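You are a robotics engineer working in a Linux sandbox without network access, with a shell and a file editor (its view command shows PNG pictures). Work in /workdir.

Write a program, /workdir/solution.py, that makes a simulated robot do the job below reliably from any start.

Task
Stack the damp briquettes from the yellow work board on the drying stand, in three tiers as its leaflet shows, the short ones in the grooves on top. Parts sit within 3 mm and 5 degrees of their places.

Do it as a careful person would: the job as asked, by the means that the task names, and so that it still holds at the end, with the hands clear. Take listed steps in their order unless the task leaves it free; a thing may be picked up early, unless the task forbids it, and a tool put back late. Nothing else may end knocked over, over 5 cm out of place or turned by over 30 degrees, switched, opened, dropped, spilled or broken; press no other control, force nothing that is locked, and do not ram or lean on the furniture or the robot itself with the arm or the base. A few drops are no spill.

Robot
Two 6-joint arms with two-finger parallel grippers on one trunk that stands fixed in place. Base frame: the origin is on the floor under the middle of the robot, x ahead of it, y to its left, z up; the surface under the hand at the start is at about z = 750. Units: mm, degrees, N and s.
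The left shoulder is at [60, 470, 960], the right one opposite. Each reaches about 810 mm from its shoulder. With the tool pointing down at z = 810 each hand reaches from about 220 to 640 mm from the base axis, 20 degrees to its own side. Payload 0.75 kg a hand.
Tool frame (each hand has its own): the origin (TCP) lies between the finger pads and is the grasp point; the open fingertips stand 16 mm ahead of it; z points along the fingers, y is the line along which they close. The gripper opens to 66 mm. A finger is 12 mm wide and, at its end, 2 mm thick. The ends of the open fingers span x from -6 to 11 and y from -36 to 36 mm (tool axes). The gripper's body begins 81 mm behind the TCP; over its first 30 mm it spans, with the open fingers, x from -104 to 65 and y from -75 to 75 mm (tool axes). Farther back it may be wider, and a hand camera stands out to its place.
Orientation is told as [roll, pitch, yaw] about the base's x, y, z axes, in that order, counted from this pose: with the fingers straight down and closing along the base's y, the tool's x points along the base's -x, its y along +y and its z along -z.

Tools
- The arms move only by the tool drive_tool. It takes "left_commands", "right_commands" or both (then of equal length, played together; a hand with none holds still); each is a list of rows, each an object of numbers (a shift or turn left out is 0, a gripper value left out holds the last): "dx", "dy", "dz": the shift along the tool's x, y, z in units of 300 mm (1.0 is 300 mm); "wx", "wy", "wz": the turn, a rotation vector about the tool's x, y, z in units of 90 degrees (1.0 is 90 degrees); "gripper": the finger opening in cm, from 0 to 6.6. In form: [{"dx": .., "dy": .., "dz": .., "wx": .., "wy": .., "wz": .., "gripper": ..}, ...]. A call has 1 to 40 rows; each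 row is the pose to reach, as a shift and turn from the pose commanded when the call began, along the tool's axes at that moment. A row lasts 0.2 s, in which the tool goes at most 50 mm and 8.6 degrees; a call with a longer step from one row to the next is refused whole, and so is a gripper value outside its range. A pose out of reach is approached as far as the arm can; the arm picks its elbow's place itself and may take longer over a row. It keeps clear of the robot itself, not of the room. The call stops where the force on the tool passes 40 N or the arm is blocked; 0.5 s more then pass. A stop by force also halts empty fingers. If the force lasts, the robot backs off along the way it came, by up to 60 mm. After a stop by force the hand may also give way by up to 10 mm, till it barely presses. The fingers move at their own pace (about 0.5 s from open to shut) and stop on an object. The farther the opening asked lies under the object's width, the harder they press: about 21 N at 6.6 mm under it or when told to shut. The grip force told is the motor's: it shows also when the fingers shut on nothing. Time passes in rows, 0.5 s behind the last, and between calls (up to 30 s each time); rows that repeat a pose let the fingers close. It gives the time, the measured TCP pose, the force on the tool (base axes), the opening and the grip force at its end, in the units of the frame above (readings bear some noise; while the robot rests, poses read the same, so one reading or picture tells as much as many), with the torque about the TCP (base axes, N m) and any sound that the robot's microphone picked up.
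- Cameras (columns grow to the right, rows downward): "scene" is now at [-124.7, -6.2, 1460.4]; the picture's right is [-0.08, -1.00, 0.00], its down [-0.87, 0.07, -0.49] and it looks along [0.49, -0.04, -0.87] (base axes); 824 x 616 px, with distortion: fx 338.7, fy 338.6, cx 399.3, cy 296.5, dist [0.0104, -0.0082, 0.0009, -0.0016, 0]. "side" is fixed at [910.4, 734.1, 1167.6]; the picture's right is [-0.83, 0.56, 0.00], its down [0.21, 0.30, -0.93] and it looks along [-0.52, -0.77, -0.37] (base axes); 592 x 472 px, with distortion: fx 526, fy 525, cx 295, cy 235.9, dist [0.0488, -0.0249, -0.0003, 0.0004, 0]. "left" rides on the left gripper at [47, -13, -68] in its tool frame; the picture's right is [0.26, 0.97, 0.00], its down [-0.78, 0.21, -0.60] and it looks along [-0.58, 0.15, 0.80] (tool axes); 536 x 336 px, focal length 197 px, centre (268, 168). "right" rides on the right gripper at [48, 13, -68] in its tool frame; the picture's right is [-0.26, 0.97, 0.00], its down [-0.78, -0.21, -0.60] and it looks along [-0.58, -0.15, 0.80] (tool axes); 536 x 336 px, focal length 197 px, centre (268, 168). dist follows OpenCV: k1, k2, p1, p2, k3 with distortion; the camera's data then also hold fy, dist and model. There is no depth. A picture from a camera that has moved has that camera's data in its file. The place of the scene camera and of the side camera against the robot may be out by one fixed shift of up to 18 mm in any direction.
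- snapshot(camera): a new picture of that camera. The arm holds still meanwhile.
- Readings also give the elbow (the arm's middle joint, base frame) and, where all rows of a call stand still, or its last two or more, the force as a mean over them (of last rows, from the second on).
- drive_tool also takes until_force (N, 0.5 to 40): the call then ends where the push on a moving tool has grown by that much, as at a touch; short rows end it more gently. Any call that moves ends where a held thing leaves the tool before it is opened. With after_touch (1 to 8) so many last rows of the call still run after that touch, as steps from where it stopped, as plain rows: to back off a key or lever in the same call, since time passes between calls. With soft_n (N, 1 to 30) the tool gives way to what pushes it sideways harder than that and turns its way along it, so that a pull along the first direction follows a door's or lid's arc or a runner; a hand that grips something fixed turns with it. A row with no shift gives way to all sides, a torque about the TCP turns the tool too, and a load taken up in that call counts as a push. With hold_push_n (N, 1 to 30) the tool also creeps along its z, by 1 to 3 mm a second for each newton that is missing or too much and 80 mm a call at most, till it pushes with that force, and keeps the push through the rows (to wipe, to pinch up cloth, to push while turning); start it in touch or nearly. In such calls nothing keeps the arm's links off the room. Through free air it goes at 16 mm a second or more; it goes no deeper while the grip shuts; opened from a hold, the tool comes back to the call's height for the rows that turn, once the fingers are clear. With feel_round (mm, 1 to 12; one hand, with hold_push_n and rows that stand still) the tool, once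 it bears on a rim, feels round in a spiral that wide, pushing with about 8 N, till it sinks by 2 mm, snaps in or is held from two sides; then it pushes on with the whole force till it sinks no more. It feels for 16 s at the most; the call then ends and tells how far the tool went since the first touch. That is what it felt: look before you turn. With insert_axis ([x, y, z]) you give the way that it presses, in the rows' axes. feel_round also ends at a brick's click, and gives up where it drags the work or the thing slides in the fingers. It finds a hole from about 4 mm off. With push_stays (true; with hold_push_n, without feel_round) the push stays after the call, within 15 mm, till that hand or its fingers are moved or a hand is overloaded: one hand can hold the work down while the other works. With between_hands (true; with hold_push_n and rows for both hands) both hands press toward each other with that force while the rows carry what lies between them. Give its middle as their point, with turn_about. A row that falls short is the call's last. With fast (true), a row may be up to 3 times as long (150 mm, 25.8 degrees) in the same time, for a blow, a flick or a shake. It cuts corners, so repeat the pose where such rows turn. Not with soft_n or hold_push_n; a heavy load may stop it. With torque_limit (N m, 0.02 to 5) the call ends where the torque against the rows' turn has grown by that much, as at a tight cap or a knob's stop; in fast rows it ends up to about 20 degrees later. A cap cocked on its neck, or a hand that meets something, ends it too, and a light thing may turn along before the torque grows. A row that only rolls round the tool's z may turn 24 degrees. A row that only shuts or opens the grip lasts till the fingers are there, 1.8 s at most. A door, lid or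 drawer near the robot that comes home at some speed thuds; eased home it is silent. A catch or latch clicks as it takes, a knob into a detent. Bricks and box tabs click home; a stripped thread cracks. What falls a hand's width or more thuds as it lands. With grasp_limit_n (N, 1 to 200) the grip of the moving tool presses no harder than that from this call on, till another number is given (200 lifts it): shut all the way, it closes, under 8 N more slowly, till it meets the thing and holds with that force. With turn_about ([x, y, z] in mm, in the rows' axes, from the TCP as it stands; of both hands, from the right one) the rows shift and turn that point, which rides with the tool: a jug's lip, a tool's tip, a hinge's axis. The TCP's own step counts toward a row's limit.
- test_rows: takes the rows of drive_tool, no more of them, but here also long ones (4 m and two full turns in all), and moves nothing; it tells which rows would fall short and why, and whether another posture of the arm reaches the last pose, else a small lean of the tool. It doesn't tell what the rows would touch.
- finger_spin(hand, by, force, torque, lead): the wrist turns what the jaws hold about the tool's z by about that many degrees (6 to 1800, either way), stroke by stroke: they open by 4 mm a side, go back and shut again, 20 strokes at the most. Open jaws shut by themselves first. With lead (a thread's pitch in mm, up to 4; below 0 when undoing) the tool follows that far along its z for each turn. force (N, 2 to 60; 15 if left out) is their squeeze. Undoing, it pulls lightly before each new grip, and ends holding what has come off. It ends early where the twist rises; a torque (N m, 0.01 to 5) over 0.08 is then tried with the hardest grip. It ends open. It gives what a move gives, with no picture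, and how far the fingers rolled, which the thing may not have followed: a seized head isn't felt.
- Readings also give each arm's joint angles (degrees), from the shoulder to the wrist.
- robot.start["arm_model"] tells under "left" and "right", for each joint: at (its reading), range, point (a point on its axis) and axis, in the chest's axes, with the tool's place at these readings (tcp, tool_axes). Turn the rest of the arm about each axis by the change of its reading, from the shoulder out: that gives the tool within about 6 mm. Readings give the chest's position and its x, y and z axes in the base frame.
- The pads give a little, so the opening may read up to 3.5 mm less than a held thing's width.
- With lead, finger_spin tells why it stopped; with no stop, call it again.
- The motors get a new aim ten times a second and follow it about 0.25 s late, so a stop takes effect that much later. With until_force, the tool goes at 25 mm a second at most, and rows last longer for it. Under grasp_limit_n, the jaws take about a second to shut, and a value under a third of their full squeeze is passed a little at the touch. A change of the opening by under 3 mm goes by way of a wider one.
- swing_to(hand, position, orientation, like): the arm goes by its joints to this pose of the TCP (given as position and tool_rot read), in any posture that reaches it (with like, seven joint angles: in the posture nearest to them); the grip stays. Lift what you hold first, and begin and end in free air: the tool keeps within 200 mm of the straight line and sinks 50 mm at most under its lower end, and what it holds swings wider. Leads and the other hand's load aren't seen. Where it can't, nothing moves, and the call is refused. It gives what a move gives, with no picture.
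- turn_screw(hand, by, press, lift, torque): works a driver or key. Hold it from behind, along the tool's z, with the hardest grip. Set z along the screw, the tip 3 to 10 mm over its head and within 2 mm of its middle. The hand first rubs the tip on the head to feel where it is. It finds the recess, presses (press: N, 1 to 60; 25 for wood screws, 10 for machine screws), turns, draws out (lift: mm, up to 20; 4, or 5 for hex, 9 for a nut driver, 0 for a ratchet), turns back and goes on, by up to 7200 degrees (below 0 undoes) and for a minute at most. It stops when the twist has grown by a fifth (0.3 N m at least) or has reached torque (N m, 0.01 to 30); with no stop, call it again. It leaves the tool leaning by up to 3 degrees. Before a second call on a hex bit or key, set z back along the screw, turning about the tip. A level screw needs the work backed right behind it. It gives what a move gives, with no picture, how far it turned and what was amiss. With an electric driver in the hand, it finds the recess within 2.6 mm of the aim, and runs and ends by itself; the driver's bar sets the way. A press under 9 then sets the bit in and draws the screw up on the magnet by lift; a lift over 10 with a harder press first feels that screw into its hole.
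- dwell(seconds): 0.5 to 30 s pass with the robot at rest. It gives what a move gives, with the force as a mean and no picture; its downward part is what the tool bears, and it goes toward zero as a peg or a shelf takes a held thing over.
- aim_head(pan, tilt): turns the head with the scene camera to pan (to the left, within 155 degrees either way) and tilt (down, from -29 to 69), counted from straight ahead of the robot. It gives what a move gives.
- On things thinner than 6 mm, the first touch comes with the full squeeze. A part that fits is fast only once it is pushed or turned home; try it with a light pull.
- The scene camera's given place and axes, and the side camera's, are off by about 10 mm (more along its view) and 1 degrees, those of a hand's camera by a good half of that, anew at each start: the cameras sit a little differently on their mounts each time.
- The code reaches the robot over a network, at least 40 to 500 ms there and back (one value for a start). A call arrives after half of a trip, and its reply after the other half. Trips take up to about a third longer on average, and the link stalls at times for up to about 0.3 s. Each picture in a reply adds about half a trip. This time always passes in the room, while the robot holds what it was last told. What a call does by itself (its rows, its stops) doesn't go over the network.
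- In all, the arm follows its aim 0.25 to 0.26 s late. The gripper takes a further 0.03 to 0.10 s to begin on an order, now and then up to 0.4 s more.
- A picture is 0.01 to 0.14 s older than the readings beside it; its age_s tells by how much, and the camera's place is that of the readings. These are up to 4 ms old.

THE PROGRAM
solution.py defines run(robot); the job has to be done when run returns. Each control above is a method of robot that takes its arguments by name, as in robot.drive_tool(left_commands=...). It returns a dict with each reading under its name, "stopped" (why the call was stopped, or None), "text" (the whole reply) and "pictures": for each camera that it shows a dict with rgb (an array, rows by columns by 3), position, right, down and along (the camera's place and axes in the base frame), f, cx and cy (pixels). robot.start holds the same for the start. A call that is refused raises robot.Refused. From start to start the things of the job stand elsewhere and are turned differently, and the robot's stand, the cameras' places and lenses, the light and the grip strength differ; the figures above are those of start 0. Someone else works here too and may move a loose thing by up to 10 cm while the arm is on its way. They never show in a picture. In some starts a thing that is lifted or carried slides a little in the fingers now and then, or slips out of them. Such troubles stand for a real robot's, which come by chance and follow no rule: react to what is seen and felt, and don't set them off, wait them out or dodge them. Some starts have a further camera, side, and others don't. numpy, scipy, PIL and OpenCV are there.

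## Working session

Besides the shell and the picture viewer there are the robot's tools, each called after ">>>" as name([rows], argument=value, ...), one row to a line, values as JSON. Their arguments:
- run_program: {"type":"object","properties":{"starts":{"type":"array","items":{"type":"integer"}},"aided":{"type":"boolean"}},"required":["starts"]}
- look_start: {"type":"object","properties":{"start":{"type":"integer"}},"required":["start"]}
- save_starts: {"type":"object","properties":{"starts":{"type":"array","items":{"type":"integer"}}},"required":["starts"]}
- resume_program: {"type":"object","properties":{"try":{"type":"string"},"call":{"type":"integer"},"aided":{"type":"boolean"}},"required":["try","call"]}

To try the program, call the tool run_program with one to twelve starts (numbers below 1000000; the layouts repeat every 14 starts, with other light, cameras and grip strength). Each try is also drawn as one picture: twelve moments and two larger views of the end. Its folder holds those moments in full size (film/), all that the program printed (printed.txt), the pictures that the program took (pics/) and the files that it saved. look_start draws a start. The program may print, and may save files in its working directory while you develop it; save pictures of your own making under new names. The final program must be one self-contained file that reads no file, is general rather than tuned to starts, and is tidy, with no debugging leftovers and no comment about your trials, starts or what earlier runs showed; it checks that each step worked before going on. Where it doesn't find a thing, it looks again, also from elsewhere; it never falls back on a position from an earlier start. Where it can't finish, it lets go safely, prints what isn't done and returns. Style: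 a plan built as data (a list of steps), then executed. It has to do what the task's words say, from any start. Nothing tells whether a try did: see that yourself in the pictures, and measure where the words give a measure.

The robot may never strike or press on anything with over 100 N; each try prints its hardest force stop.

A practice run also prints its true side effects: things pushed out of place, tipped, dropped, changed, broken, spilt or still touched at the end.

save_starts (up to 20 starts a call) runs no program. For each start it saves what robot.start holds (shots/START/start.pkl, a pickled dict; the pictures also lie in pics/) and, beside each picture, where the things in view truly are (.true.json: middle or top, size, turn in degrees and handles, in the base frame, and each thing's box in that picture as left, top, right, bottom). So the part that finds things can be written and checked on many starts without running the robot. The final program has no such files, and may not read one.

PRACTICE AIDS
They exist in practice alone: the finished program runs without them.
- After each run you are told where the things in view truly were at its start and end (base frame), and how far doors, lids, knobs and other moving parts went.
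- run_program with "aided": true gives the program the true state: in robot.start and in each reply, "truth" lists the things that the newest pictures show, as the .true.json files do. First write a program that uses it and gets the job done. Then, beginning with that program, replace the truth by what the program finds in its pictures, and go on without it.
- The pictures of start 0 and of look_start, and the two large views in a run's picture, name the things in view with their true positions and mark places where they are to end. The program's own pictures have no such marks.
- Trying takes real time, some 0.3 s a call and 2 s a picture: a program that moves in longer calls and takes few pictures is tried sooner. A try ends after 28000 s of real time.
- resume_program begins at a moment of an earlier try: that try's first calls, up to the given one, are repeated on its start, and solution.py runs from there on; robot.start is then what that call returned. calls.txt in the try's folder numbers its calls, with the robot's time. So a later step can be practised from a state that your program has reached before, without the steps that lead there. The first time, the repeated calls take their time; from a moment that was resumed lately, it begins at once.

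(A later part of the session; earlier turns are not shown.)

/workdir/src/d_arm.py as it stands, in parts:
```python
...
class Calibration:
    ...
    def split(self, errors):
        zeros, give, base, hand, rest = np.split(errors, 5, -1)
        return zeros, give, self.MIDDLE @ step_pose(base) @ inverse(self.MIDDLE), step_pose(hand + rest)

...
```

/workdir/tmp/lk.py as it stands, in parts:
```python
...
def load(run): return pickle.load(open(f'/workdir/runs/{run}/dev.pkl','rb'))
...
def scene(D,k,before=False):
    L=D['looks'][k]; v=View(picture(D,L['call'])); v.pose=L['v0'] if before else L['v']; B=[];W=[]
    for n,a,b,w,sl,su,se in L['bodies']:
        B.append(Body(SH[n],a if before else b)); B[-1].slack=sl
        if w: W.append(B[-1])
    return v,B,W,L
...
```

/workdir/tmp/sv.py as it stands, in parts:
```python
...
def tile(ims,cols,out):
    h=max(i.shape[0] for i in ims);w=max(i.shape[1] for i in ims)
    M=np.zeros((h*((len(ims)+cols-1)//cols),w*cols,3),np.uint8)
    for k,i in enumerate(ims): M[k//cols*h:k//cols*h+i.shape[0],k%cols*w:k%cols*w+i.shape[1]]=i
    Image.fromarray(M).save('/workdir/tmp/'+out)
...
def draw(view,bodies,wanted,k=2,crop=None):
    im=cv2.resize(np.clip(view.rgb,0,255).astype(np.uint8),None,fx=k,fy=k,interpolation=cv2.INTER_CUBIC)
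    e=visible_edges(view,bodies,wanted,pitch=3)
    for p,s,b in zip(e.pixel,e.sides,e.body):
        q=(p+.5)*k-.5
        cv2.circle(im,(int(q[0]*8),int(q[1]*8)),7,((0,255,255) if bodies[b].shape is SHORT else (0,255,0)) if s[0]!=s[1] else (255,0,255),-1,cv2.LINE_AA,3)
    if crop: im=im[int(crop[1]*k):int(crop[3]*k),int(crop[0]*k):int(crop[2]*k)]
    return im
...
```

>>> run_program(starts=[14,15,17,18,20,21,24,27])

```text
start 14: the program ran to its end; ended at 978 s after 549 calls; force stops 2, the hardest at 40 N; side effects: dry short is still touched; picture: runs/009_start14/film.png
truly, at the start (base frame, mm): long damp briquette middle [274.0, 329.0, 776.0], turned -92.0 degrees; long damp briquette middle [330.0, 329.0, 776.0], turned 90.0 degrees; long damp briquette middle [386.0, 329.0, 776.0], turned -88.0 degrees; long damp briquette middle [442.0, 329.0, 776.0], turned -91.0 degrees; notched rail middle [423.0, 109.0, 794.0], turned -90.0 degrees; notched rail middle [470.0, 109.0, 794.0], turned -90.0 degrees; long damp briquette middle [498.0, 329.0, 776.0], turned 91.0 degrees; long damp briquette middle [554.0, 329.0, 776.0], turned -92.0 degrees; long damp briquette middle [274.0, -111.0, 776.0], turned -90.0 degrees; long damp briquette middle [330.0, -111.0, 776.0], turned 92.0 degrees; notched rail middle [557.0, 113.0, 794.0], turned -88.0 degrees; notched rail middle [641.0, -24.0, 785.0], turned -91.0 degrees; long damp briquette middle [386.0, -111.0, 776.0], turned -91.0 degrees; long damp briquette middle [305.0, -321.0, 767.0], turned -68.0 degrees; long damp briquette middle [498.0, -111.0, 776.0], turned 88.0 degrees; long damp briquette middle [554.0, -111.0, 776.0], turned -90.0 degrees
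truly, at the end (base frame, mm): long damp briquette middle [319.0, 190.0, 804.0], turned 1.0 degrees; long damp briquette middle [320.0, 82.0, 804.0], turned -179.0 degrees; long damp briquette middle [319.0, 136.0, 804.0], turned 1.0 degrees; long damp briquette middle [320.0, 136.0, 860.0], turned 0.0 degrees; notched rail middle [290.0, 109.0, 822.0], turned -90.0 degrees; notched rail middle [348.0, 109.0, 822.0], turned -90.0 degrees; long damp briquette middle [319.0, 190.0, 860.0], turned 180.0 degrees; long damp briquette middle [319.0, 83.0, 860.0], turned 0.0 degrees; long damp briquette middle [320.0, 30.0, 804.0], turned -180.0 degrees; long damp briquette middle [318.0, 192.0, 917.0], turned 0.0 degrees; notched rail middle [291.0, 109.0, 878.0], turned 90.0 degrees; notched rail middle [348.0, 108.0, 878.0], turned -90.0 degrees; long damp briquette middle [320.0, 27.0, 860.0], turned -180.0 degrees; long damp briquette middle [320.0, 137.0, 916.0], turned 0.0 degrees; long damp briquette middle [320.0, 29.0, 916.0], turned 0.0 degrees; long damp briquette middle [319.0, 83.0, 916.0], turned 1.0 degrees
243 second tier: the long briquette does not sit in its place
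435 third tier: the long briquette does not sit in its place
494 third tier: the long briquette does not sit in its place
532 middle groove: it is not clear how the short briquette sits in the hand
545 Stopped: it found no way there; nothing moved. Not done: middle groove, outer grooves.
548 the right arm was stopped: stopped in row 11 (right hand): the force on the tool passed its limit at 40 N (the readings are from after the stop); the commanded pose is now the measured one

start 15: the program ran to its end; ended at 1234 s after 703 calls; force stops 0; side effects: none; picture: runs/009_start15/film.png
truly, at the start (base frame, mm): long damp briquette middle [324.0, 329.0, 776.0], turned -92.0 degrees; long damp briquette middle [380.0, 329.0, 776.0], turned 90.0 degrees; long damp briquette middle [436.0, 329.0, 776.0], turned -88.0 degrees; long damp briquette middle [492.0, 329.0, 776.0], turned -91.0 degrees; notched rail middle [473.0, 109.0, 794.0], turned -90.0 degrees; notched rail middle [520.0, 109.0, 794.0], turned -90.0 degrees; long damp briquette middle [548.0, 329.0, 776.0], turned 91.0 degrees; long damp briquette middle [604.0, 329.0, 776.0], turned -92.0 degrees; long damp briquette middle [324.0, -111.0, 776.0], turned -90.0 degrees; long damp briquette middle [380.0, -111.0, 776.0], turned 92.0 degrees; notched rail middle [567.0, 109.0, 794.0], turned -90.0 degrees; notched rail middle [614.0, 109.0, 794.0], turned -90.0 degrees; long damp briquette middle [436.0, -111.0, 776.0], turned -91.0 degrees; long damp briquette middle [492.0, -111.0, 776.0], turned -89.0 degrees; long damp briquette middle [713.0, -148.0, 767.0], turned 172.0 degrees; long damp briquette middle [604.0, -111.0, 776.0], turned -90.0 degrees
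truly, at the end (base frame, mm): long damp briquette middle [369.0, 190.0, 804.0], turned 1.0 degrees; long damp briquette middle [369.0, 135.0, 804.0], turned -180.0 degrees; long damp briquette middle [370.0, 82.0, 804.0], turned 1.0 degrees; long damp briquette middle [369.0, 191.0, 860.0], turned 1.0 degrees; notched rail middle [341.0, 109.0, 822.0], turned -90.0 degrees; notched rail middle [397.0, 110.0, 822.0], turned -90.0 degrees; long damp briquette middle [369.0, 28.0, 804.0], turned -179.0 degrees; long damp briquette middle [369.0, 81.0, 860.0], turned 0.0 degrees; long damp briquette middle [369.0, 136.0, 860.0], turned -179.0 degrees; long damp briquette middle [369.0, 28.0, 916.0], turned 0.0 degrees; notched rail middle [397.0, 110.0, 878.0], turned -90.0 degrees; notched rail middle [341.0, 110.0, 878.0], turned -90.0 degrees; long damp briquette middle [369.0, 28.0, 860.0], turned -179.0 degrees; long damp briquette middle [369.0, 190.0, 916.0], turned -180.0 degrees; long damp briquette middle [369.0, 85.0, 917.0], turned -179.0 degrees; long damp briquette middle [370.0, 139.0, 917.0], turned -180.0 degrees
201 second tier: the long briquette does not sit in its place
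222 second tier: the long briquette does not sit in its place
265 second tier: the long briquette does not sit in its place
310 second tier: the long briquette does not sit in its place
409 third tier: the long briquette does not sit in its place
430 third tier: the long briquette does not sit in its place
529 third tier: the long briquette does not sit in its place
568 middle groove: it is not clear how the short briquette sits in the hand
599 middle groove: it is not clear how the short briquette sits in the hand
657 outer grooves: it is not clear how the short briquette sits in the hand
697 outer grooves: the right arm has no free way
698 outer grooves: the right arm has no free way
699 outer grooves: the right arm has no free way
700 outer grooves: the right arm has no free way
701 outer grooves: the right arm has no free way
702 outer grooves: the right arm has no free way
703 outer grooves: the right arm has no free way
703 Stopped: the outer grooves makes no headway. Not done: outer grooves.

start 17: the program ran to its end; ended at 532 s after 256 calls; force stops 0; side effects: none; picture: runs/009_start17/film.png
truly, at the start (base frame, mm): long damp briquette middle [252.0, 430.0, 776.0], turned -81.0 degrees; long damp briquette middle [330.0, 379.0, 776.0], turned 90.0 degrees; long damp briquette middle [386.0, 379.0, 776.0], turned -88.0 degrees; long damp briquette middle [424.0, 438.0, 776.0], turned -89.0 degrees; notched rail middle [423.0, 159.0, 794.0], turned -90.0 degrees; notched rail middle [470.0, 159.0, 794.0], turned -90.0 degrees; long damp briquette middle [498.0, 379.0, 776.0], turned 91.0 degrees; long damp briquette middle [554.0, 379.0, 776.0], turned -92.0 degrees; long damp briquette middle [274.0, -61.0, 776.0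], turned -90.0 degrees; long damp briquette middle [330.0, -61.0, 776.0], turned 92.0 degrees; notched rail middle [517.0, 159.0, 794.0], turned -90.0 degrees; notched rail middle [580.0, 175.0, 794.0], turned 93.0 degrees; long damp briquette middle [386.0, -61.0, 776.0], turned -91.0 degrees; long damp briquette middle [442.0, -61.0, 776.0], turned -89.0 degrees; long damp briquette middle [498.0, -61.0, 776.0], turned 88.0 degrees; long damp briquette middle [665.0, -75.0, 767.0], turned -31.0 degrees
truly, at the end (base frame, mm): long damp briquette middle [319.0, 186.0, 860.0], turned -179.0 degrees; long damp briquette middle [319.0, 186.0, 804.0], turned -180.0 degrees; long damp briquette middle [318.0, 240.0, 804.0], turned 1.0 degrees; long damp briquette middle [322.0, 240.0, 860.0], turned 1.0 degrees; notched rail middle [291.0, 159.0, 822.0], turned -90.0 degrees; notched rail middle [346.0, 159.0, 822.0], turned -90.0 degrees; long damp briquette middle [319.0, 132.0, 804.0], turned -179.0 degrees; long damp briquette middle [318.0, 78.0, 804.0], turned 1.0 degrees; long damp briquette middle [318.0, 132.0, 860.0], turned 0.0 degrees; long damp briquette middle [330.0, -61.0, 776.0], turned 92.0 degrees; notched rail middle [517.0, 159.0, 794.0], turned -90.0 degrees; notched rail middle [580.0, 175.0, 794.0], turned 93.0 degrees; long damp briquette middle [386.0, -61.0, 776.0], turned -91.0 degrees; long damp briquette middle [442.0, -61.0, 776.0], turned -89.0 degrees; long damp briquette middle [498.0, -61.0, 776.0], turned 88.0 degrees; long damp briquette middle [665.0, -75.0, 767.0], turned -31.0 degrees
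218 second tier: the right hand's picture does not show what was expected
224 second tier: the right hand's picture does not show what was expected
230 second tier: the right hand's picture does not show what was expected
236 second tier: the right hand's picture does not show what was expected
242 second tier: the right hand's picture does not show what was expected
248 second tier: the right hand's picture does not show what was expected
254 second tier: the right hand's picture does not show what was expected
254 Stopped: the second tier makes no headway. Not done: second tier, second pair of rails, third tier, middle groove, outer grooves.

start 18: the program ran to its end; ended at 335 s after 173 calls; force stops 0; side effects: none; picture: runs/009_start18/film.png
truly, at the start (base frame, mm): long damp briquette middle [346.0, 293.0, 776.0], turned 80.0 degrees; long damp briquette middle [430.0, 279.0, 776.0], turned 90.0 degrees; long damp briquette middle [486.0, 279.0, 776.0], turned -88.0 degrees; long damp briquette middle [542.0, 279.0, 776.0], turned -91.0 degrees; notched rail middle [523.0, 59.0, 794.0], turned -90.0 degrees; notched rail middle [570.0, 59.0, 794.0], turned -90.0 degrees; long damp briquette middle [598.0, 279.0, 776.0], turned 91.0 degrees; long damp briquette middle [654.0, 279.0, 776.0], turned -92.0 degrees; long damp briquette middle [374.0, -161.0, 776.0], turned -90.0 degrees; long damp briquette middle [430.0, -161.0, 776.0], turned 92.0 degrees; notched rail middle [617.0, 59.0, 794.0], turned -90.0 degrees; notched rail middle [664.0, 59.0, 794.0], turned -90.0 degrees; long damp briquette middle [486.0, -161.0, 776.0], turned -91.0 degrees; long damp briquette middle [558.0, -148.0, 776.0], turned -152.0 degrees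; long damp briquette middle [739.0, -181.0, 767.0], turned -60.0 degrees; long damp briquette middle [654.0, -161.0, 776.0], turned -90.0 degrees
truly, at the end (base frame, mm): long damp briquette middle [346.0, 293.0, 776.0], turned 80.0 degrees; long damp briquette middle [419.0, 140.0, 804.0], turned -179.0 degrees; long damp briquette middle [419.0, 86.0, 804.0], turned 1.0 degrees; long damp briquette middle [542.0, 279.0, 776.0], turned -91.0 degrees; notched rail middle [523.0, 59.0, 794.0], turned -90.0 degrees; notched rail middle [570.0, 59.0, 794.0], turned -90.0 degrees; long damp briquette middle [598.0, 279.0, 776.0], turned 91.0 degrees; long damp briquette middle [654.0, 279.0, 776.0], turned -92.0 degrees; long damp briquette middle [374.0, -161.0, 776.0], turned -90.0 degrees; long damp briquette middle [430.0, -161.0, 776.0], turned 92.0 degrees; notched rail middle [617.0, 59.0, 794.0], turned -90.0 degrees; notched rail middle [664.0, 59.0, 794.0], turned -90.0 degrees; long damp briquette middle [486.0, -161.0, 776.0], turned -91.0 degrees; long damp briquette middle [419.0, -21.0, 804.0], turned -180.0 degrees; long damp briquette middle [739.0, -181.0, 767.0], turned -60.0 degrees; long damp briquette middle [654.0, -161.0, 776.0], turned -90.0 degrees
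87 first tier: the long briquette does not sit in its place
115 first tier: the long briquette does not sit in its place
146 first tier: the left hand's picture does not show what was expected
150 first tier: the left hand's picture does not show what was expected
154 first tier: the left hand's picture does not show what was expected
158 first tier: the left hand's picture does not show what was expected
164 first tier: the left hand's picture does not show what was expected
168 first tier: the left hand's picture does not show what was expected
172 first tier: the left hand's picture does not show what was expected
172 Stopped: the first tier makes no headway. Not done: first tier, first pair of rails, second tier, second pair of rails, third tier, middle groove, outer grooves.

start 20: the program ran to its end; ended at 963 s after 600 calls; force stops 0; side effects: none; picture: runs/009_start20/film.png
truly, at the start (base frame, mm): long damp briquette middle [274.0, 279.0, 776.0], turned -92.0 degrees; long damp briquette middle [330.0, 279.0, 776.0], turned 90.0 degrees; long damp briquette middle [386.0, 279.0, 776.0], turned -88.0 degrees; long damp briquette middle [442.0, 279.0, 776.0], turned -91.0 degrees; notched rail middle [423.0, 59.0, 794.0], turned -90.0 degrees; notched rail middle [470.0, 59.0, 794.0], turned -90.0 degrees; long damp briquette middle [498.0, 279.0, 776.0], turned 91.0 degrees; long damp briquette middle [546.0, 339.0, 776.0], turned 112.0 degrees; long damp briquette middle [253.0, -218.0, 776.0], turned -76.0 degrees; long damp briquette middle [330.0, -161.0, 776.0], turned 92.0 degrees; notched rail middle [627.0, -89.0, 785.0], turned 90.0 degrees; notched rail middle [532.0, 47.0, 794.0], turned 84.0 degrees; long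 damp briquette middle [386.0, -161.0, 776.0], turned -91.0 degrees; long damp briquette middle [442.0, -161.0, 776.0], turned -89.0 degrees; long damp briquette middle [498.0, -161.0, 776.0], turned 88.0 degrees; long damp briquette middle [554.0, -161.0, 776.0], turned -90.0 degrees
truly, at the end (base frame, mm): long damp briquette middle [319.0, 140.0, 804.0], turned 1.0 degrees; long damp briquette middle [320.0, 86.0, 804.0], turned -179.0 degrees; long damp briquette middle [319.0, 32.0, 804.0], turned 1.0 degrees; long damp briquette middle [318.0, 86.0, 860.0], turned 1.0 degrees; notched rail middle [290.0, 58.0, 822.0], turned -90.0 degrees; notched rail middle [347.0, 59.0, 822.0], turned -90.0 degrees; long damp briquette middle [319.0, 139.0, 860.0], turned -180.0 degrees; long damp briquette middle [320.0, 141.0, 916.0], turned 1.0 degrees; long damp briquette middle [320.0, 32.0, 916.0], turned -179.0 degrees; long damp briquette middle [319.0, -22.0, 804.0], turned 0.0 degrees; notched rail middle [347.0, 58.0, 878.0], turned 90.0 degrees; notched rail middle [291.0, 58.0, 878.0], turned 90.0 degrees; long damp briquette middle [318.0, -25.0, 916.0], turned 1.0 degrees; long damp briquette middle [319.0, -23.0, 860.0], turned -180.0 degrees; long damp briquette middle [318.0, 32.0, 860.0], turned 0.0 degrees; long damp briquette middle [318.0, 83.0, 917.0], turned -180.0 degrees
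456 third tier: the long briquette does not sit in its place
555 outer grooves: it is not clear how the short briquette sits in the hand

start 21: the program ran to its end; ended at 734 s after 397 calls; force stops 0; side effects: dry long is still touched; picture: runs/009_start21/film.png
truly, at the start (base frame, mm): long damp briquette middle [274.0, 329.0, 776.0], turned -92.0 degrees; long damp briquette middle [330.0, 329.0, 776.0], turned 90.0 degrees; long damp briquette middle [386.0, 329.0, 776.0], turned -88.0 degrees; long damp briquette middle [442.0, 329.0, 776.0], turned -91.0 degrees; notched rail middle [423.0, 109.0, 794.0], turned -90.0 degrees; notched rail middle [470.0, 109.0, 794.0], turned -90.0 degrees; long damp briquette middle [610.0, 213.0, 767.0], turned 92.0 degrees; long damp briquette middle [513.0, 341.0, 776.0], turned 103.0 degrees; long damp briquette middle [274.0, -111.0, 776.0], turned -90.0 degrees; long damp briquette middle [330.0, -111.0, 776.0], turned 92.0 degrees; notched rail middle [517.0, 109.0, 794.0], turned -90.0 degrees; notched rail middle [564.0, 109.0, 794.0], turned -90.0 degrees; long damp briquette middle [386.0, -111.0, 776.0], turned -91.0 degrees; long damp briquette middle [442.0, -111.0, 776.0], turned -89.0 degrees; long damp briquette middle [629.0, -65.0, 767.0], turned -79.0 degrees; long damp briquette middle [622.0, -166.0, 772.0], turned 6.0 degrees
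truly, at the end (base frame, mm): long damp briquette middle [331.0, 140.0, 861.0], turned 180.0 degrees; long damp briquette middle [321.0, 190.0, 860.0], turned 0.0 degrees; long damp briquette middle [319.0, 136.0, 804.0], turned 0.0 degrees; long damp briquette middle [318.0, 83.0, 804.0], turned 0.0 degrees; notched rail middle [290.0, 110.0, 822.0], turned -90.0 degrees; notched rail middle [347.0, 110.0, 822.0], turned -90.0 degrees; long damp briquette middle [610.0, 213.0, 767.0], turned 92.0 degrees; long damp briquette middle [318.0, 192.0, 804.0], turned -180.0 degrees; long damp briquette middle [320.0, 30.0, 804.0], turned 180.0 degrees; long damp briquette middle [329.0, -111.0, 777.0], turned 92.0 degrees; notched rail middle [517.0, 109.0, 794.0], turned -90.0 degrees; notched rail middle [564.0, 109.0, 794.0], turned -90.0 degrees; long damp briquette middle [282.0, 608.0, 1090.0], turned -4.0 degrees; long damp briquette middle [322.0, 30.0, 860.0], turned -180.0 degrees; long damp briquette middle [629.0, -65.0, 767.0], turned -79.0 degrees; long damp briquette middle [622.0, -166.0, 772.0], turned 6.0 degrees
41 first tier: the long briquette does not sit in its place
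61 first tier: the long briquette does not sit in its place
153 first tier: the long briquette does not sit in its place
272 second tier: the long briquette could not be brought home
390 second tier: the long briquette could not be brought home
393 second tier: no hand can bring the long briquette there
394 second tier: no hand can bring the long briquette there
395 second tier: no hand can bring the long briquette there
396 second tier: no hand can bring the long briquette there
397 second tier: no hand can bring the long briquette there
397 Stopped: the second tier makes no headway. Not done: second tier, second pair of rails, third tier, middle groove, outer grooves.
397 no hand can bring the long briquette there

start 24: the program ran to its end; ended at 295 s after 138 calls; force stops 0; side effects: none; picture: runs/009_start24/film.png
truly, at the start (base frame, mm): long damp briquette middle [274.0, 329.0, 776.0], turned -92.0 degrees; long damp briquette middle [330.0, 329.0, 776.0], turned 90.0 degrees; long damp briquette middle [386.0, 329.0, 776.0], turned -88.0 degrees; long damp briquette middle [442.0, 329.0, 776.0], turned -91.0 degrees; notched rail middle [423.0, 109.0, 794.0], turned -90.0 degrees; notched rail middle [470.0, 109.0, 794.0], turned -90.0 degrees; long damp briquette middle [485.0, 329.0, 776.0], turned -87.0 degrees; long damp briquette middle [552.0, 349.0, 776.0], turned 62.0 degrees; long damp briquette middle [292.0, -112.0, 776.0], turned -162.0 degrees; long damp briquette middle [280.0, -314.0, 767.0], turned -40.0 degrees; notched rail middle [517.0, 109.0, 794.0], turned -90.0 degrees; notched rail middle [564.0, 109.0, 794.0], turned -90.0 degrees; long damp briquette middle [386.0, -111.0, 776.0], turned -91.0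 degrees; long damp briquette middle [442.0, -111.0, 776.0], turned -89.0 degrees; long damp briquette middle [498.0, -111.0, 776.0], turned 88.0 degrees; long damp briquette middle [670.0, -163.0, 767.0], turned 65.0 degrees
truly, at the end (base frame, mm): long damp briquette middle [274.0, 329.0, 776.0], turned -92.0 degrees; long damp briquette middle [319.0, 189.0, 804.0], turned -179.0 degrees; long damp briquette middle [319.0, 135.0, 804.0], turned 1.0 degrees; long damp briquette middle [442.0, 329.0, 776.0], turned -91.0 degrees; notched rail middle [423.0, 109.0, 794.0], turned -90.0 degrees; notched rail middle [470.0, 109.0, 794.0], turned -90.0 degrees; long damp briquette middle [485.0, 329.0, 776.0], turned -87.0 degrees; long damp briquette middle [320.0, 81.0, 804.0], turned -179.0 degrees; long damp briquette middle [292.0, -112.0, 776.0], turned -162.0 degrees; long damp briquette middle [280.0, -314.0, 767.0], turned -40.0 degrees; notched rail middle [517.0, 109.0, 794.0], turned -90.0 degrees; notched rail middle [564.0, 109.0, 794.0], turned -90.0 degrees; long damp briquette middle [386.0, -111.0, 776.0], turned -91.0 degrees; long damp briquette middle [442.0, -111.0, 776.0], turned -89.0 degrees; long damp briquette middle [498.0, -111.0, 776.0], turned 88.0 degrees; long damp briquette middle [670.0, -163.0, 767.0], turned 65.0 degrees
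30 first tier: the long briquette is not where it seemed to be
100 first tier: the right hand's picture does not show what was expected
106 first tier: the right hand's picture does not show what was expected
112 first tier: the right hand's picture does not show what was expected
118 first tier: the right hand's picture does not show what was expected
124 first tier: the right hand's picture does not show what was expected
130 first tier: the right hand's picture does not show what was expected
136 first tier: the right hand's picture does not show what was expected
136 Stopped: the first tier makes no headway. Not done: first tier, first pair of rails, second tier, second pair of rails, third tier, middle groove, outer grooves.

start 27: the program ran to its end; ended at 196 s after 87 calls; force stops 0; side effects: dry long is still touched; picture: runs/009_start27/film.png
truly, at the start (base frame, mm): long damp briquette middle [274.0, 279.0, 776.0], turned -92.0 degrees; long damp briquette middle [330.0, 279.0, 776.0], turned 90.0 degrees; long damp briquette middle [386.0, 279.0, 776.0], turned -88.0 degrees; long damp briquette middle [442.0, 279.0, 776.0], turned -91.0 degrees; notched rail middle [423.0, 59.0, 794.0], turned -90.0 degrees; notched rail middle [470.0, 59.0, 794.0], turned -90.0 degrees; long damp briquette middle [498.0, 279.0, 776.0], turned 91.0 degrees; long damp briquette middle [554.0, 279.0, 776.0], turned -92.0 degrees; long damp briquette middle [274.0, -161.0, 776.0], turned -90.0 degrees; long damp briquette middle [330.0, -161.0, 776.0], turned 92.0 degrees; notched rail middle [517.0, 59.0, 794.0], turned -90.0 degrees; notched rail middle [637.0, 77.0, 763.0], turned -95.0 degrees; long damp briquette middle [386.0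, -161.0, 776.0], turned -91.0 degrees; long damp briquette middle [442.0, -161.0, 776.0], turned -89.0 degrees; long damp briquette middle [498.0, -161.0, 776.0], turned 88.0 degrees; long damp briquette middle [621.0, -174.0, 772.0], turned -151.0 degrees
truly, at the end (base frame, mm): long damp briquette middle [274.0, 279.0, 776.0], turned -92.0 degrees; long damp briquette middle [330.0, 279.0, 776.0], turned 90.0 degrees; long damp briquette middle [249.0, 620.0, 1109.0], turned 3.0 degrees; long damp briquette middle [442.0, 279.0, 776.0], turned -91.0 degrees; notched rail middle [423.0, 59.0, 794.0], turned -90.0 degrees; notched rail middle [470.0, 59.0, 794.0], turned -90.0 degrees; long damp briquette middle [498.0, 279.0, 776.0], turned 91.0 degrees; long damp briquette middle [554.0, 279.0, 776.0], turned -92.0 degrees; long damp briquette middle [320.0, -21.0, 804.0], turned 179.0 degrees; long damp briquette middle [330.0, -161.0, 776.0], turned 92.0 degrees; notched rail middle [517.0, 59.0, 794.0], turned -90.0 degrees; notched rail middle [637.0, 77.0, 763.0], turned -95.0 degrees; long damp briquette middle [386.0, -161.0, 776.0], turned -91.0 degrees; long damp briquette middle [442.0, -161.0, 776.0], turned -89.0 degrees; long damp briquette middle [498.0, -161.0, 776.0], turned 88.0 degrees; long damp briquette middle [621.0, -174.0, 772.0], turned -151.0 degrees
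24 first tier: the long briquette is not where it seemed to be
65 first tier: the left hand's picture does not show what was expected
80 first tier: the left hand's picture does not show what was expected
83 first tier: no hand can bring the long briquette there
84 first tier: no hand can bring the long briquette there
85 first tier: no hand can bring the long briquette there
86 first tier: no hand can bring the long briquette there
87 first tier: no hand can bring the long briquette there
87 Stopped: the first tier makes no headway. Not done: first tier, first pair of rails, second tier, second pair of rails, third tier, middle groove, outer grooves.
87 no hand can bring the long briquette there
```

```bash
cd /workdir; L(){ sed -n "/^$2 /,/^$3 /p" runs/$1/log.txt | grep -v "step 0.0 0.0 0.0 0.0 0.0 0.0" | cut -c1-175; }; L 009_start24 90 101; echo; L 009_start17 208 219 | tail -7;  echo; L 009_start18 135 147 | tail -12; echo; L 009_start27 55 81 | grep -v drive
```

```text
90 176     drive l 1 miss 0.6 -0.7 0.4 -0.2 -0.1 -0.1 dq 0.00 0.04 0.00 0.00 0.40 -0.27 err -0.00 -0.02 -0.05 0.02 -0.16 0.06 F -1 1 3
91 176   fit#57 step -0.2 -0.2 -0.1 0.0 0.0 -0.0 | st94/133 ra94/79 ra90/52 ra91/18 LO71/34 0.2s
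91 176    inhand 4.9 -0.1 4.6 axis -1.000 -0.002 -0.022 up 0.02 0.00 -1.00 w 34.3
92 177    grip (42.3,) 42.2 0.0
93 179     drive l 6 miss -0.6 0.1 1.0 -0.2 -0.0 0.3 dq 0.06 -3.86 -1.83 0.06 5.70 -0.06 err -0.02 -0.26 0.25 -0.10 -0.17 -0.29 F 0 -2 -4
94 179   fit#59 step -0.1 0.1 -0.0 -0.0 -0.0 -0.0 | st92/257 bo100/16 ra93/91 ra93/70 ra94/75 LO88/64 lo100/9 lo90/20 LO79/47 lo87/93 0.6s
94 179 PLACED LO 1.3 0.6 1.5 0.0d lags -0.15 0.33 -0.14 -0.15 -0.24 0.09 0.13 1.81 0.75 0.00 0.07 0.27
96 187     drive l 24 miss -2.3 -1.8 4.8 0.3 -0.7 0.3 dq 91.99 -50.89 19.80 1.32 31.12 96.99 err 0.13 -0.97 -0.11 -0.18 0.34 -0.18 F 4 3 2
96 187 SCENE
97 187 SURVEY [8, 5, 4] cpu 20
97 187 TAKE right long  377 -103 776 hd -92  z 0.01 0.26 -0.97 grip 2.4 0.0 5.8 q 45 49 79 17 44 -53
99 195     drive r 26 miss -2.0 -0.0 -0.9 -0.5 0.3 0.1 dq 82.99 51.05 -13.47 15.23 -45.67 -11.90 err 0.21 0.11 -0.08 -0.27 0.44 0.34 F -0 2 3
100 195   fit#62 step 0.3 0.3 0.9 0.2 -0.1 -0.2 | st59/77 bo97/37 lo0/80 lo25/84 lo58/71 lo63/63 sh5/40 0.2s
100 195 PRINT first tier: the right hand's picture does not show what was expected
102 202     drive r 25 miss -0.2 1.2 0.4 -0.2 -0.4 -0.2 dq -83.00 -51.35 13.72 -14.90 45.17 11.87 err 0.11 -0.44 0.27 0.10 -0.26 0.32 F 3 -3 0
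102 202 SCENE
103 202 SURVEY [8, 5, 4] cpu 22
103 202 TAKE right long  377 -103 776 hd -92  z 0.01 0.26 -0.97 grip 2.4 0.0 5.8 q 45 49 79 17 44 -53
105 210     drive r 25 miss 0.9 -0.2 -3.9 -0.2 0.1 -0.1 dq 82.69 51.58 -13.74 15.03 -45.48 -12.29 err -0.07 0.53 -0.10 -0.02 -0.26 -0.02 F -1 -0 3
106 210   fit#65 step 0.4 0.7 0.7 0.3 -0.0 -0.2 | st51/72 bo97/36 lo1/81 lo22/89 lo44/70 lo66/61 sh3/38 0.3s
106 210 PRINT first tier: the right hand's picture does not show what was expected
108 218     drive r 25 miss -1.9 1.0 0.2 0.3 0.1 -0.1 dq -82.73 -51.67 13.57 -15.11 46.00 11.98 err -0.25 -0.21 0.13 0.17 0.35 -0.13 F 3 -2 2
108 218 SCENE
109 218 SURVEY [8, 5, 4] cpu 23
109 218 TAKE right long  377 -103 776 hd -92  z 0.01 0.26 -0.97 grip 2.4 0.0 5.8 q 45 49 79 17 44 -53
111 226     drive r 25 miss -0.5 3.4 0.3 0.4 -0.0 0.5 dq 83.08 51.31 -13.53 14.95 -46.15 -11.72 err 0.20 0.21 -0.35 0.44 -0.08 -0.53 F 0 1 2
112 226   fit#68 step -0.1 0.3 0.6 0.3 -0.1 -0.2 | st55/87 bo95/41 lo0/74 lo26/86 lo44/82 lo56/75 sh3/37 0.3s
112 226 PRINT first tier: the right hand's picture does not show what was expected
114 233     drive r 26 miss -1.0 0.9 0.0 -0.2 0.1 -0.3 dq -83.03 -51.31 13.75 -15.55 45.88 12.37 err 0.20 -0.28 0.22 -0.22 0.01 0.47 F 3 -2 2
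114 233 SCENE
115 233 SURVEY [8, 5, 4] cpu 25
115 233 TAKE right long  377 -103 776 hd -92  z 0.01 0.26 -0.97 grip 2.4 0.0 5.8 q 45 49 79 17 44 -52
117 241     drive r 25 miss -0.4 -1.1 2.5 0.0 -0.3 0.0 dq 82.66 51.34 -13.54 15.31 -45.88 -12.14 err 0.01 -0.53 0.38 -0.22 -0.11 0.08 F -0 1 2
118 241   fit#71 step 0.0 0.1 0.9 0.3 -0.0 -0.2 | st57/73 bo95/40 lo1/77 lo23/82 lo54/74 lo59/66 sh2/42 0.2s
118 241 PRINT first tier: the right hand's picture does not show what was expected
120 249     drive r 25 miss 0.2 -3.7 -1.3 0.2 0.2 0.0 dq -82.87 -50.53 12.94 -14.87 45.98 11.60 err -0.68 0.62 -0.24 0.02 -0.10 -0.67 F 4 -2 2
120 249 SCENE
121 249 SURVEY [8, 5, 4] cpu 26
121 249 TAKE right long  377 -103 776 hd -92  z 0.01 0.26 -0.97 grip 2.4 0.0 5.8 q 45 49 79 17 44 -52
123 257     drive r 26 miss -2.9 3.9 -0.3 -0.1 0.2 0.5 dq 83.55 50.42 -13.06 15.06 -45.80 -10.91 err 0.53 0.27 -0.42 0.05 0.32 0.04 F 1 1 2
124 257   fit#74 step 0.1 0.4 0.6 0.3 -0.0 -0.1 | st53/77 bo92/39 lo0/76 lo31/84 lo44/81 lo60/72 sh3/38 0.2s
124 257 PRINT first tier: the right hand's picture does not show what was expected
126 264     drive r 26 miss -0.1 1.8 0.4 0.1 -0.1 -0.8 dq -83.40 -51.32 13.72 -15.13 45.58 11.54 err 0.20 -0.23 0.10 0.14 0.11 1.02 F 2 -2 2
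126 264 SCENE
127 264 SURVEY [8, 5, 4] cpu 28
127 264 TAKE right long  377 -103 776 hd -92  z 0.01 0.26 -0.97 grip 2.4 0.0 5.8 q 45 49 79 17 44 -52
129 272     drive r 25 miss 0.1 -2.2 -2.0 0.3 -0.2 0.2 dq 82.67 51.26 -13.39 14.93 -46.03 -12.53 err -0.26 -0.21 0.86 0.39 -0.89 -0.90 F 1 1 2
130 272   fit#77 step 0.1 0.2 0.9 0.3 -0.0 -0.2 | st59/79 bo97/36 lo0/81 lo26/82 lo56/70 lo58/71 sh5/41 0.2s
130 272 PRINT first tier: the right hand's picture does not show what was expected
132 280     drive r 25 miss -0.1 -1.6 4.3 -0.3 0.1 -0.9 dq -82.61 -50.83 12.43 -15.46 46.81 12.40 err -0.06 0.22 -1.00 -0.30 0.67 0.79 F 3 -3 3
132 280 SCENE
133 280 SURVEY [8, 5, 4] cpu 29
133 280 TAKE right long  377 -103 776 hd -92  z 0.01 0.26 -0.97 grip 2.4 0.0 5.8 q 45 49 79 17 44 -52
135 288     drive r 25 miss -2.1 -0.8 -2.4 -0.3 -0.2 0.8 dq 82.94 50.81 -12.27 15.38 -46.59 -12.34 err 0.20 -0.02 0.50 -0.24 -0.33 -0.54 F 0 1 3
136 288   fit#80 step 0.0 0.4 0.7 0.2 -0.1 -0.2 | st57/77 bo95/38 lo0/82 lo30/82 lo51/68 lo64/64 sh5/40 0.2s
136 288 PRINT first tier: the right hand's picture does not show what was expected
136 288 PRINT Stopped: the first tier makes no headway. Not done: first tier, first pair of rails, second tier, second pair of rails, third tier, middle groove, outer grooves.
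138 295     drive r 25 miss -0.8 -0.7 1.5 -0.1 -0.1 -0.1 dq -83.07 -51.01 12.77 -14.84 46.25 12.09 err -0.25 -0.08 -0.22 -0.01 0.17 -0.15 F 3 -2 2

251 516 SURVEY [5, 3, 2] cpu 60
251 516 TAKE right long  405 -81 777 hd -91  z 0.00 0.26 -0.97 grip 1.3 0.0 9.7 q 43 57 63 15 48 -52
253 524     drive r 25 miss 0.0 -0.1 -1.3 -0.1 -0.1 0.1 dq 81.51 59.62 -29.02 14.10 -42.24 -11.69 err 0.02 0.10 0.07 -0.05 -0.16 -0.14 F -2 -1 2
254 524   fit#175 step 1.4 0.5 0.8 0.1 0.1 -0.1 | st7/43 bo0/49 lo76/78 lo70/71 lo0/71 lo99/69 sh3/29 sh4/25 0.3s
254 524 PRINT second tier: the right hand's picture does not show what was expected
254 524 PRINT Stopped: the second tier makes no headway. Not done: second tier, second pair of rails, third tier, middle groove, outer grooves.
256 532     drive r 25 miss 0.3 -1.2 0.9 0.1 -0.2 -0.2 dq -81.57 -59.84 29.17 -14.06 42.28 11.79 err -0.35 0.15 -0.29 0.21 0.05 -0.12 F 3 -3 2

139 247   fit#78 step -0.0 0.0 0.3 -0.0 -0.0 -0.0 | st97/254 bo100/12 ra97/68 ra91/133 LO88/8 lo84/49 lo100/17 lo100/86 LO100/45 lo97/91 sh100/11 0.6s
139 247 PLACED LO -0.2 -0.6 1.4 0.2d lags -0.10 0.47 -0.07 -0.11 -0.06 -0.34 0.15 2.15 0.89 0.24 0.63 -0.22
141 255     drive r 28 miss -2.2 1.9 5.7 -1.0 -1.2 -0.3 dq -93.48 -60.64 28.09 8.91 49.38 -94.84 err 0.02 -1.40 0.04 -0.01 -0.20 0.33 F 3 -2 2
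141 255 SCENE
142 255 SURVEY [13, 3, 4] cpu 30
142 255 TAKE left long  342 295 776 hd 80  z 0.04 0.26 -0.97 grip 1.3 0.0 9.7 q -40 33 110 19 44 -129
143 261     drive l 17 miss -1.1 -0.7 -1.3 0.4 0.6 -0.2 dq -80.05 34.81 8.65 15.40 -35.52 -163.76 err -0.15 0.47 -0.35 -0.20 0.54 0.28 F -1 -0 2
144 261   fit#81 step -0.1 0.0 0.1 -0.0 -0.0 -0.0 | lo89/81 lo0/19 lo0/22 lo45/31 lo0/53 0.1s
145 264     drive l 5 miss 0.3 -1.7 0.6 -0.1 0.1 0.2 dq 1.66 3.76 3.62 1.91 -8.47 -0.25 err -0.09 0.12 -0.40 -0.28 0.32 0.02 F 1 0 3
146 264   fit#86 step -0.1 -0.2 0.1 0.0 -0.0 -0.0 | lo73/91 lo0/9 lo0/9 lo12/8 lo0/57 0.1s
146 264 PRINT first tier: the left hand's picture does not show what was expected
147 268     drive l 17 miss -0.0 0.1 -1.3 0.5 -0.2 0.5 dq 78.37 -37.96 -11.52 -16.67 43.31 163.37 err -0.21 -0.30 0.48 0.29 -0.64 -0.70 F 4 3 2

57 137    grip (0, 16) 32.2 14.4
58 139 PUT left long  333 114 805 hd 0 place z 0.00 0.00 -1.00 grip 3.8 0.0 5.0 q -52 42 85 -4 51 -48
60 144   fit#43 step -0.6 0.1 -0.7 0.0 0.1 -0.1 | st48/179 ra27/71 ra38/66 ra45/63 sh77/62 lo34/59 0.4s
60 144    inhand 3.2 0.6 2.9 axis -0.996 0.017 0.084 up -0.08 0.00 -1.00 w 32.2
65 152   fit#54 step 0.3 -0.2 -0.1 0.0 0.0 0.0 | st36/154 ra44/75 ra28/55 ra37/37 sh100/40 lo0/22 0.2s
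65 152 PRINT first tier: the left hand's picture does not show what was expected
67 159 SCENE
68 159 SURVEY [10, 4, 4] cpu 22
68 159 PUT left long  333 114 805 hd 0 place z 0.08 -0.00 -1.00 grip 2.9 -0.7 3.2 q -54 41 88 2 47 -53
71 168   fit#57 step -0.1 -0.5 -0.2 0.1 0.1 0.0 | st49/172 ra33/83 ra35/55 ra53/51 sh79/67 lo30/46 0.4s
71 168    inhand 1.7 0.8 -0.3 axis -0.989 0.005 -0.148 up 0.15 -0.00 -0.99 w 29.6
76 175   fit#68 step -0.2 -0.3 -0.3 0.1 0.0 -0.1 | st41/151 ra42/87 ra16/18 sh96/28 lo24/37 0.2s
76 175    inhand 3.4 1.3 -8.2 axis -0.980 -0.009 -0.199 up 0.20 -0.00 -0.98 w 29.1
80 181   fit#79 step -0.1 -0.2 -0.3 0.0 0.0 -0.0 | st33/133 ra56/31 ra12/11 sh100/22 lo18/33 0.1s
80 181 PRINT first tier: the left hand's picture does not show what was expected
82 188 SCENE
83 188 SURVEY [10, 4, 4] cpu 25
83 188 PRINT first tier: no hand can bring the long briquette there
83 188 SCENE
84 188 SURVEY [10, 4, 4] cpu 26
84 188 PRINT first tier: no hand can bring the long briquette there
84 188 SCENE
85 188 SURVEY [10, 4, 4] cpu 28
85 188 PRINT first tier: no hand can bring the long briquette there
85 188 SCENE
86 188 SURVEY [10, 4, 4] cpu 29
86 188 PRINT first tier: no hand can bring the long briquette there
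86 188 SCENE
87 188 SURVEY [10, 4, 4] cpu 31
87 188 PRINT first tier: no hand can bring the long briquette there
87 188 PRINT Stopped: the first tier makes no headway. Not done: first tier, first pair of rails, second tier, second pair of rails, third tier, middle groove, outer grooves.
87 188 PRINT no hand can bring the long briquette there
```

```bash
cd /workdir/tmp && export OMP_NUM_THREADS=1 OPENBLAS_NUM_THREADS=1; cat > mk.py <<'E'
# usage: mk.py cols scale RUN:fit ...   (-n before, rN raw)
from lk import *
cache={}; ims=[]; K=float(sys.argv[2])
for spec in sys.argv[3:]:
    run,a=spec.split(':'); D=cache.get(run) or cache.setdefault(run,load(run))
    raw=a.startswith('r'); a=a.lstrip('r'); v,B,W,L=scene(D,abs(int(a)),a.startswith('-'))
    hand=v.rgb.shape[1]<600; k=K if hand else K*536/380; crop=None if hand else (245,150,625,388)
    im=draw(v,B,[b for b in B if (b in W or B.index(b) in L['riders'] or b.shape.name=='finger') and not raw or b.shape.name=='board'],k,crop)
    im=np.ascontiguousarray(im); cv2.putText(im,'%s %s call %d'%(run[4:],a,L['call']),(5,18),0,0.55,(255,255,255),2); ims.append(im)
tile(ims,int(sys.argv[1]),'m1.png')
E
grep -h "fit#60 \|fit#173 \|fit#174 " ../runs/009_start24/log.txt ../runs/009_start17/log.txt | cut -c1-220; python3 mk.py 2 1.5 009_start24:62 009_start24:60 009_start17:175 009_start17:173 009_start18:86 009_start27:43
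```

```text
97 187   fit#60 step 0.0 0.0 0.0 0.0 0.0 0.0 | ra92/110 ra84/145 ra87/127 ra78/99 lo100/43 lo100/30 sh80/20 lo100/40 lo100/37 lo93/30 lo100/27 lo86/35 lo100/22 sh100/26 sh96/28 sh100/17 sh95/20 0.1s
78 163   fit#60 step -0.1 -0.1 -0.3 0.0 -0.0 0.0 | st97/249 bo100/8 ra92/65 ra94/45 ra85/24 LO92/36 LO91/22 lo92/12 0.2s
251 516   fit#173 step 0.0 0.0 0.0 0.0 0.0 0.0 | ra95/118 ra81/124 lo89/36 lo100/34 lo100/39 lo91/32 lo100/34 sh100/32 sh100/21 sh100/21 0.1s
251 516   fit#174 step 0.0 0.0 0.0 0.0 0.0 0.0 | lo55/22 0.0s
```

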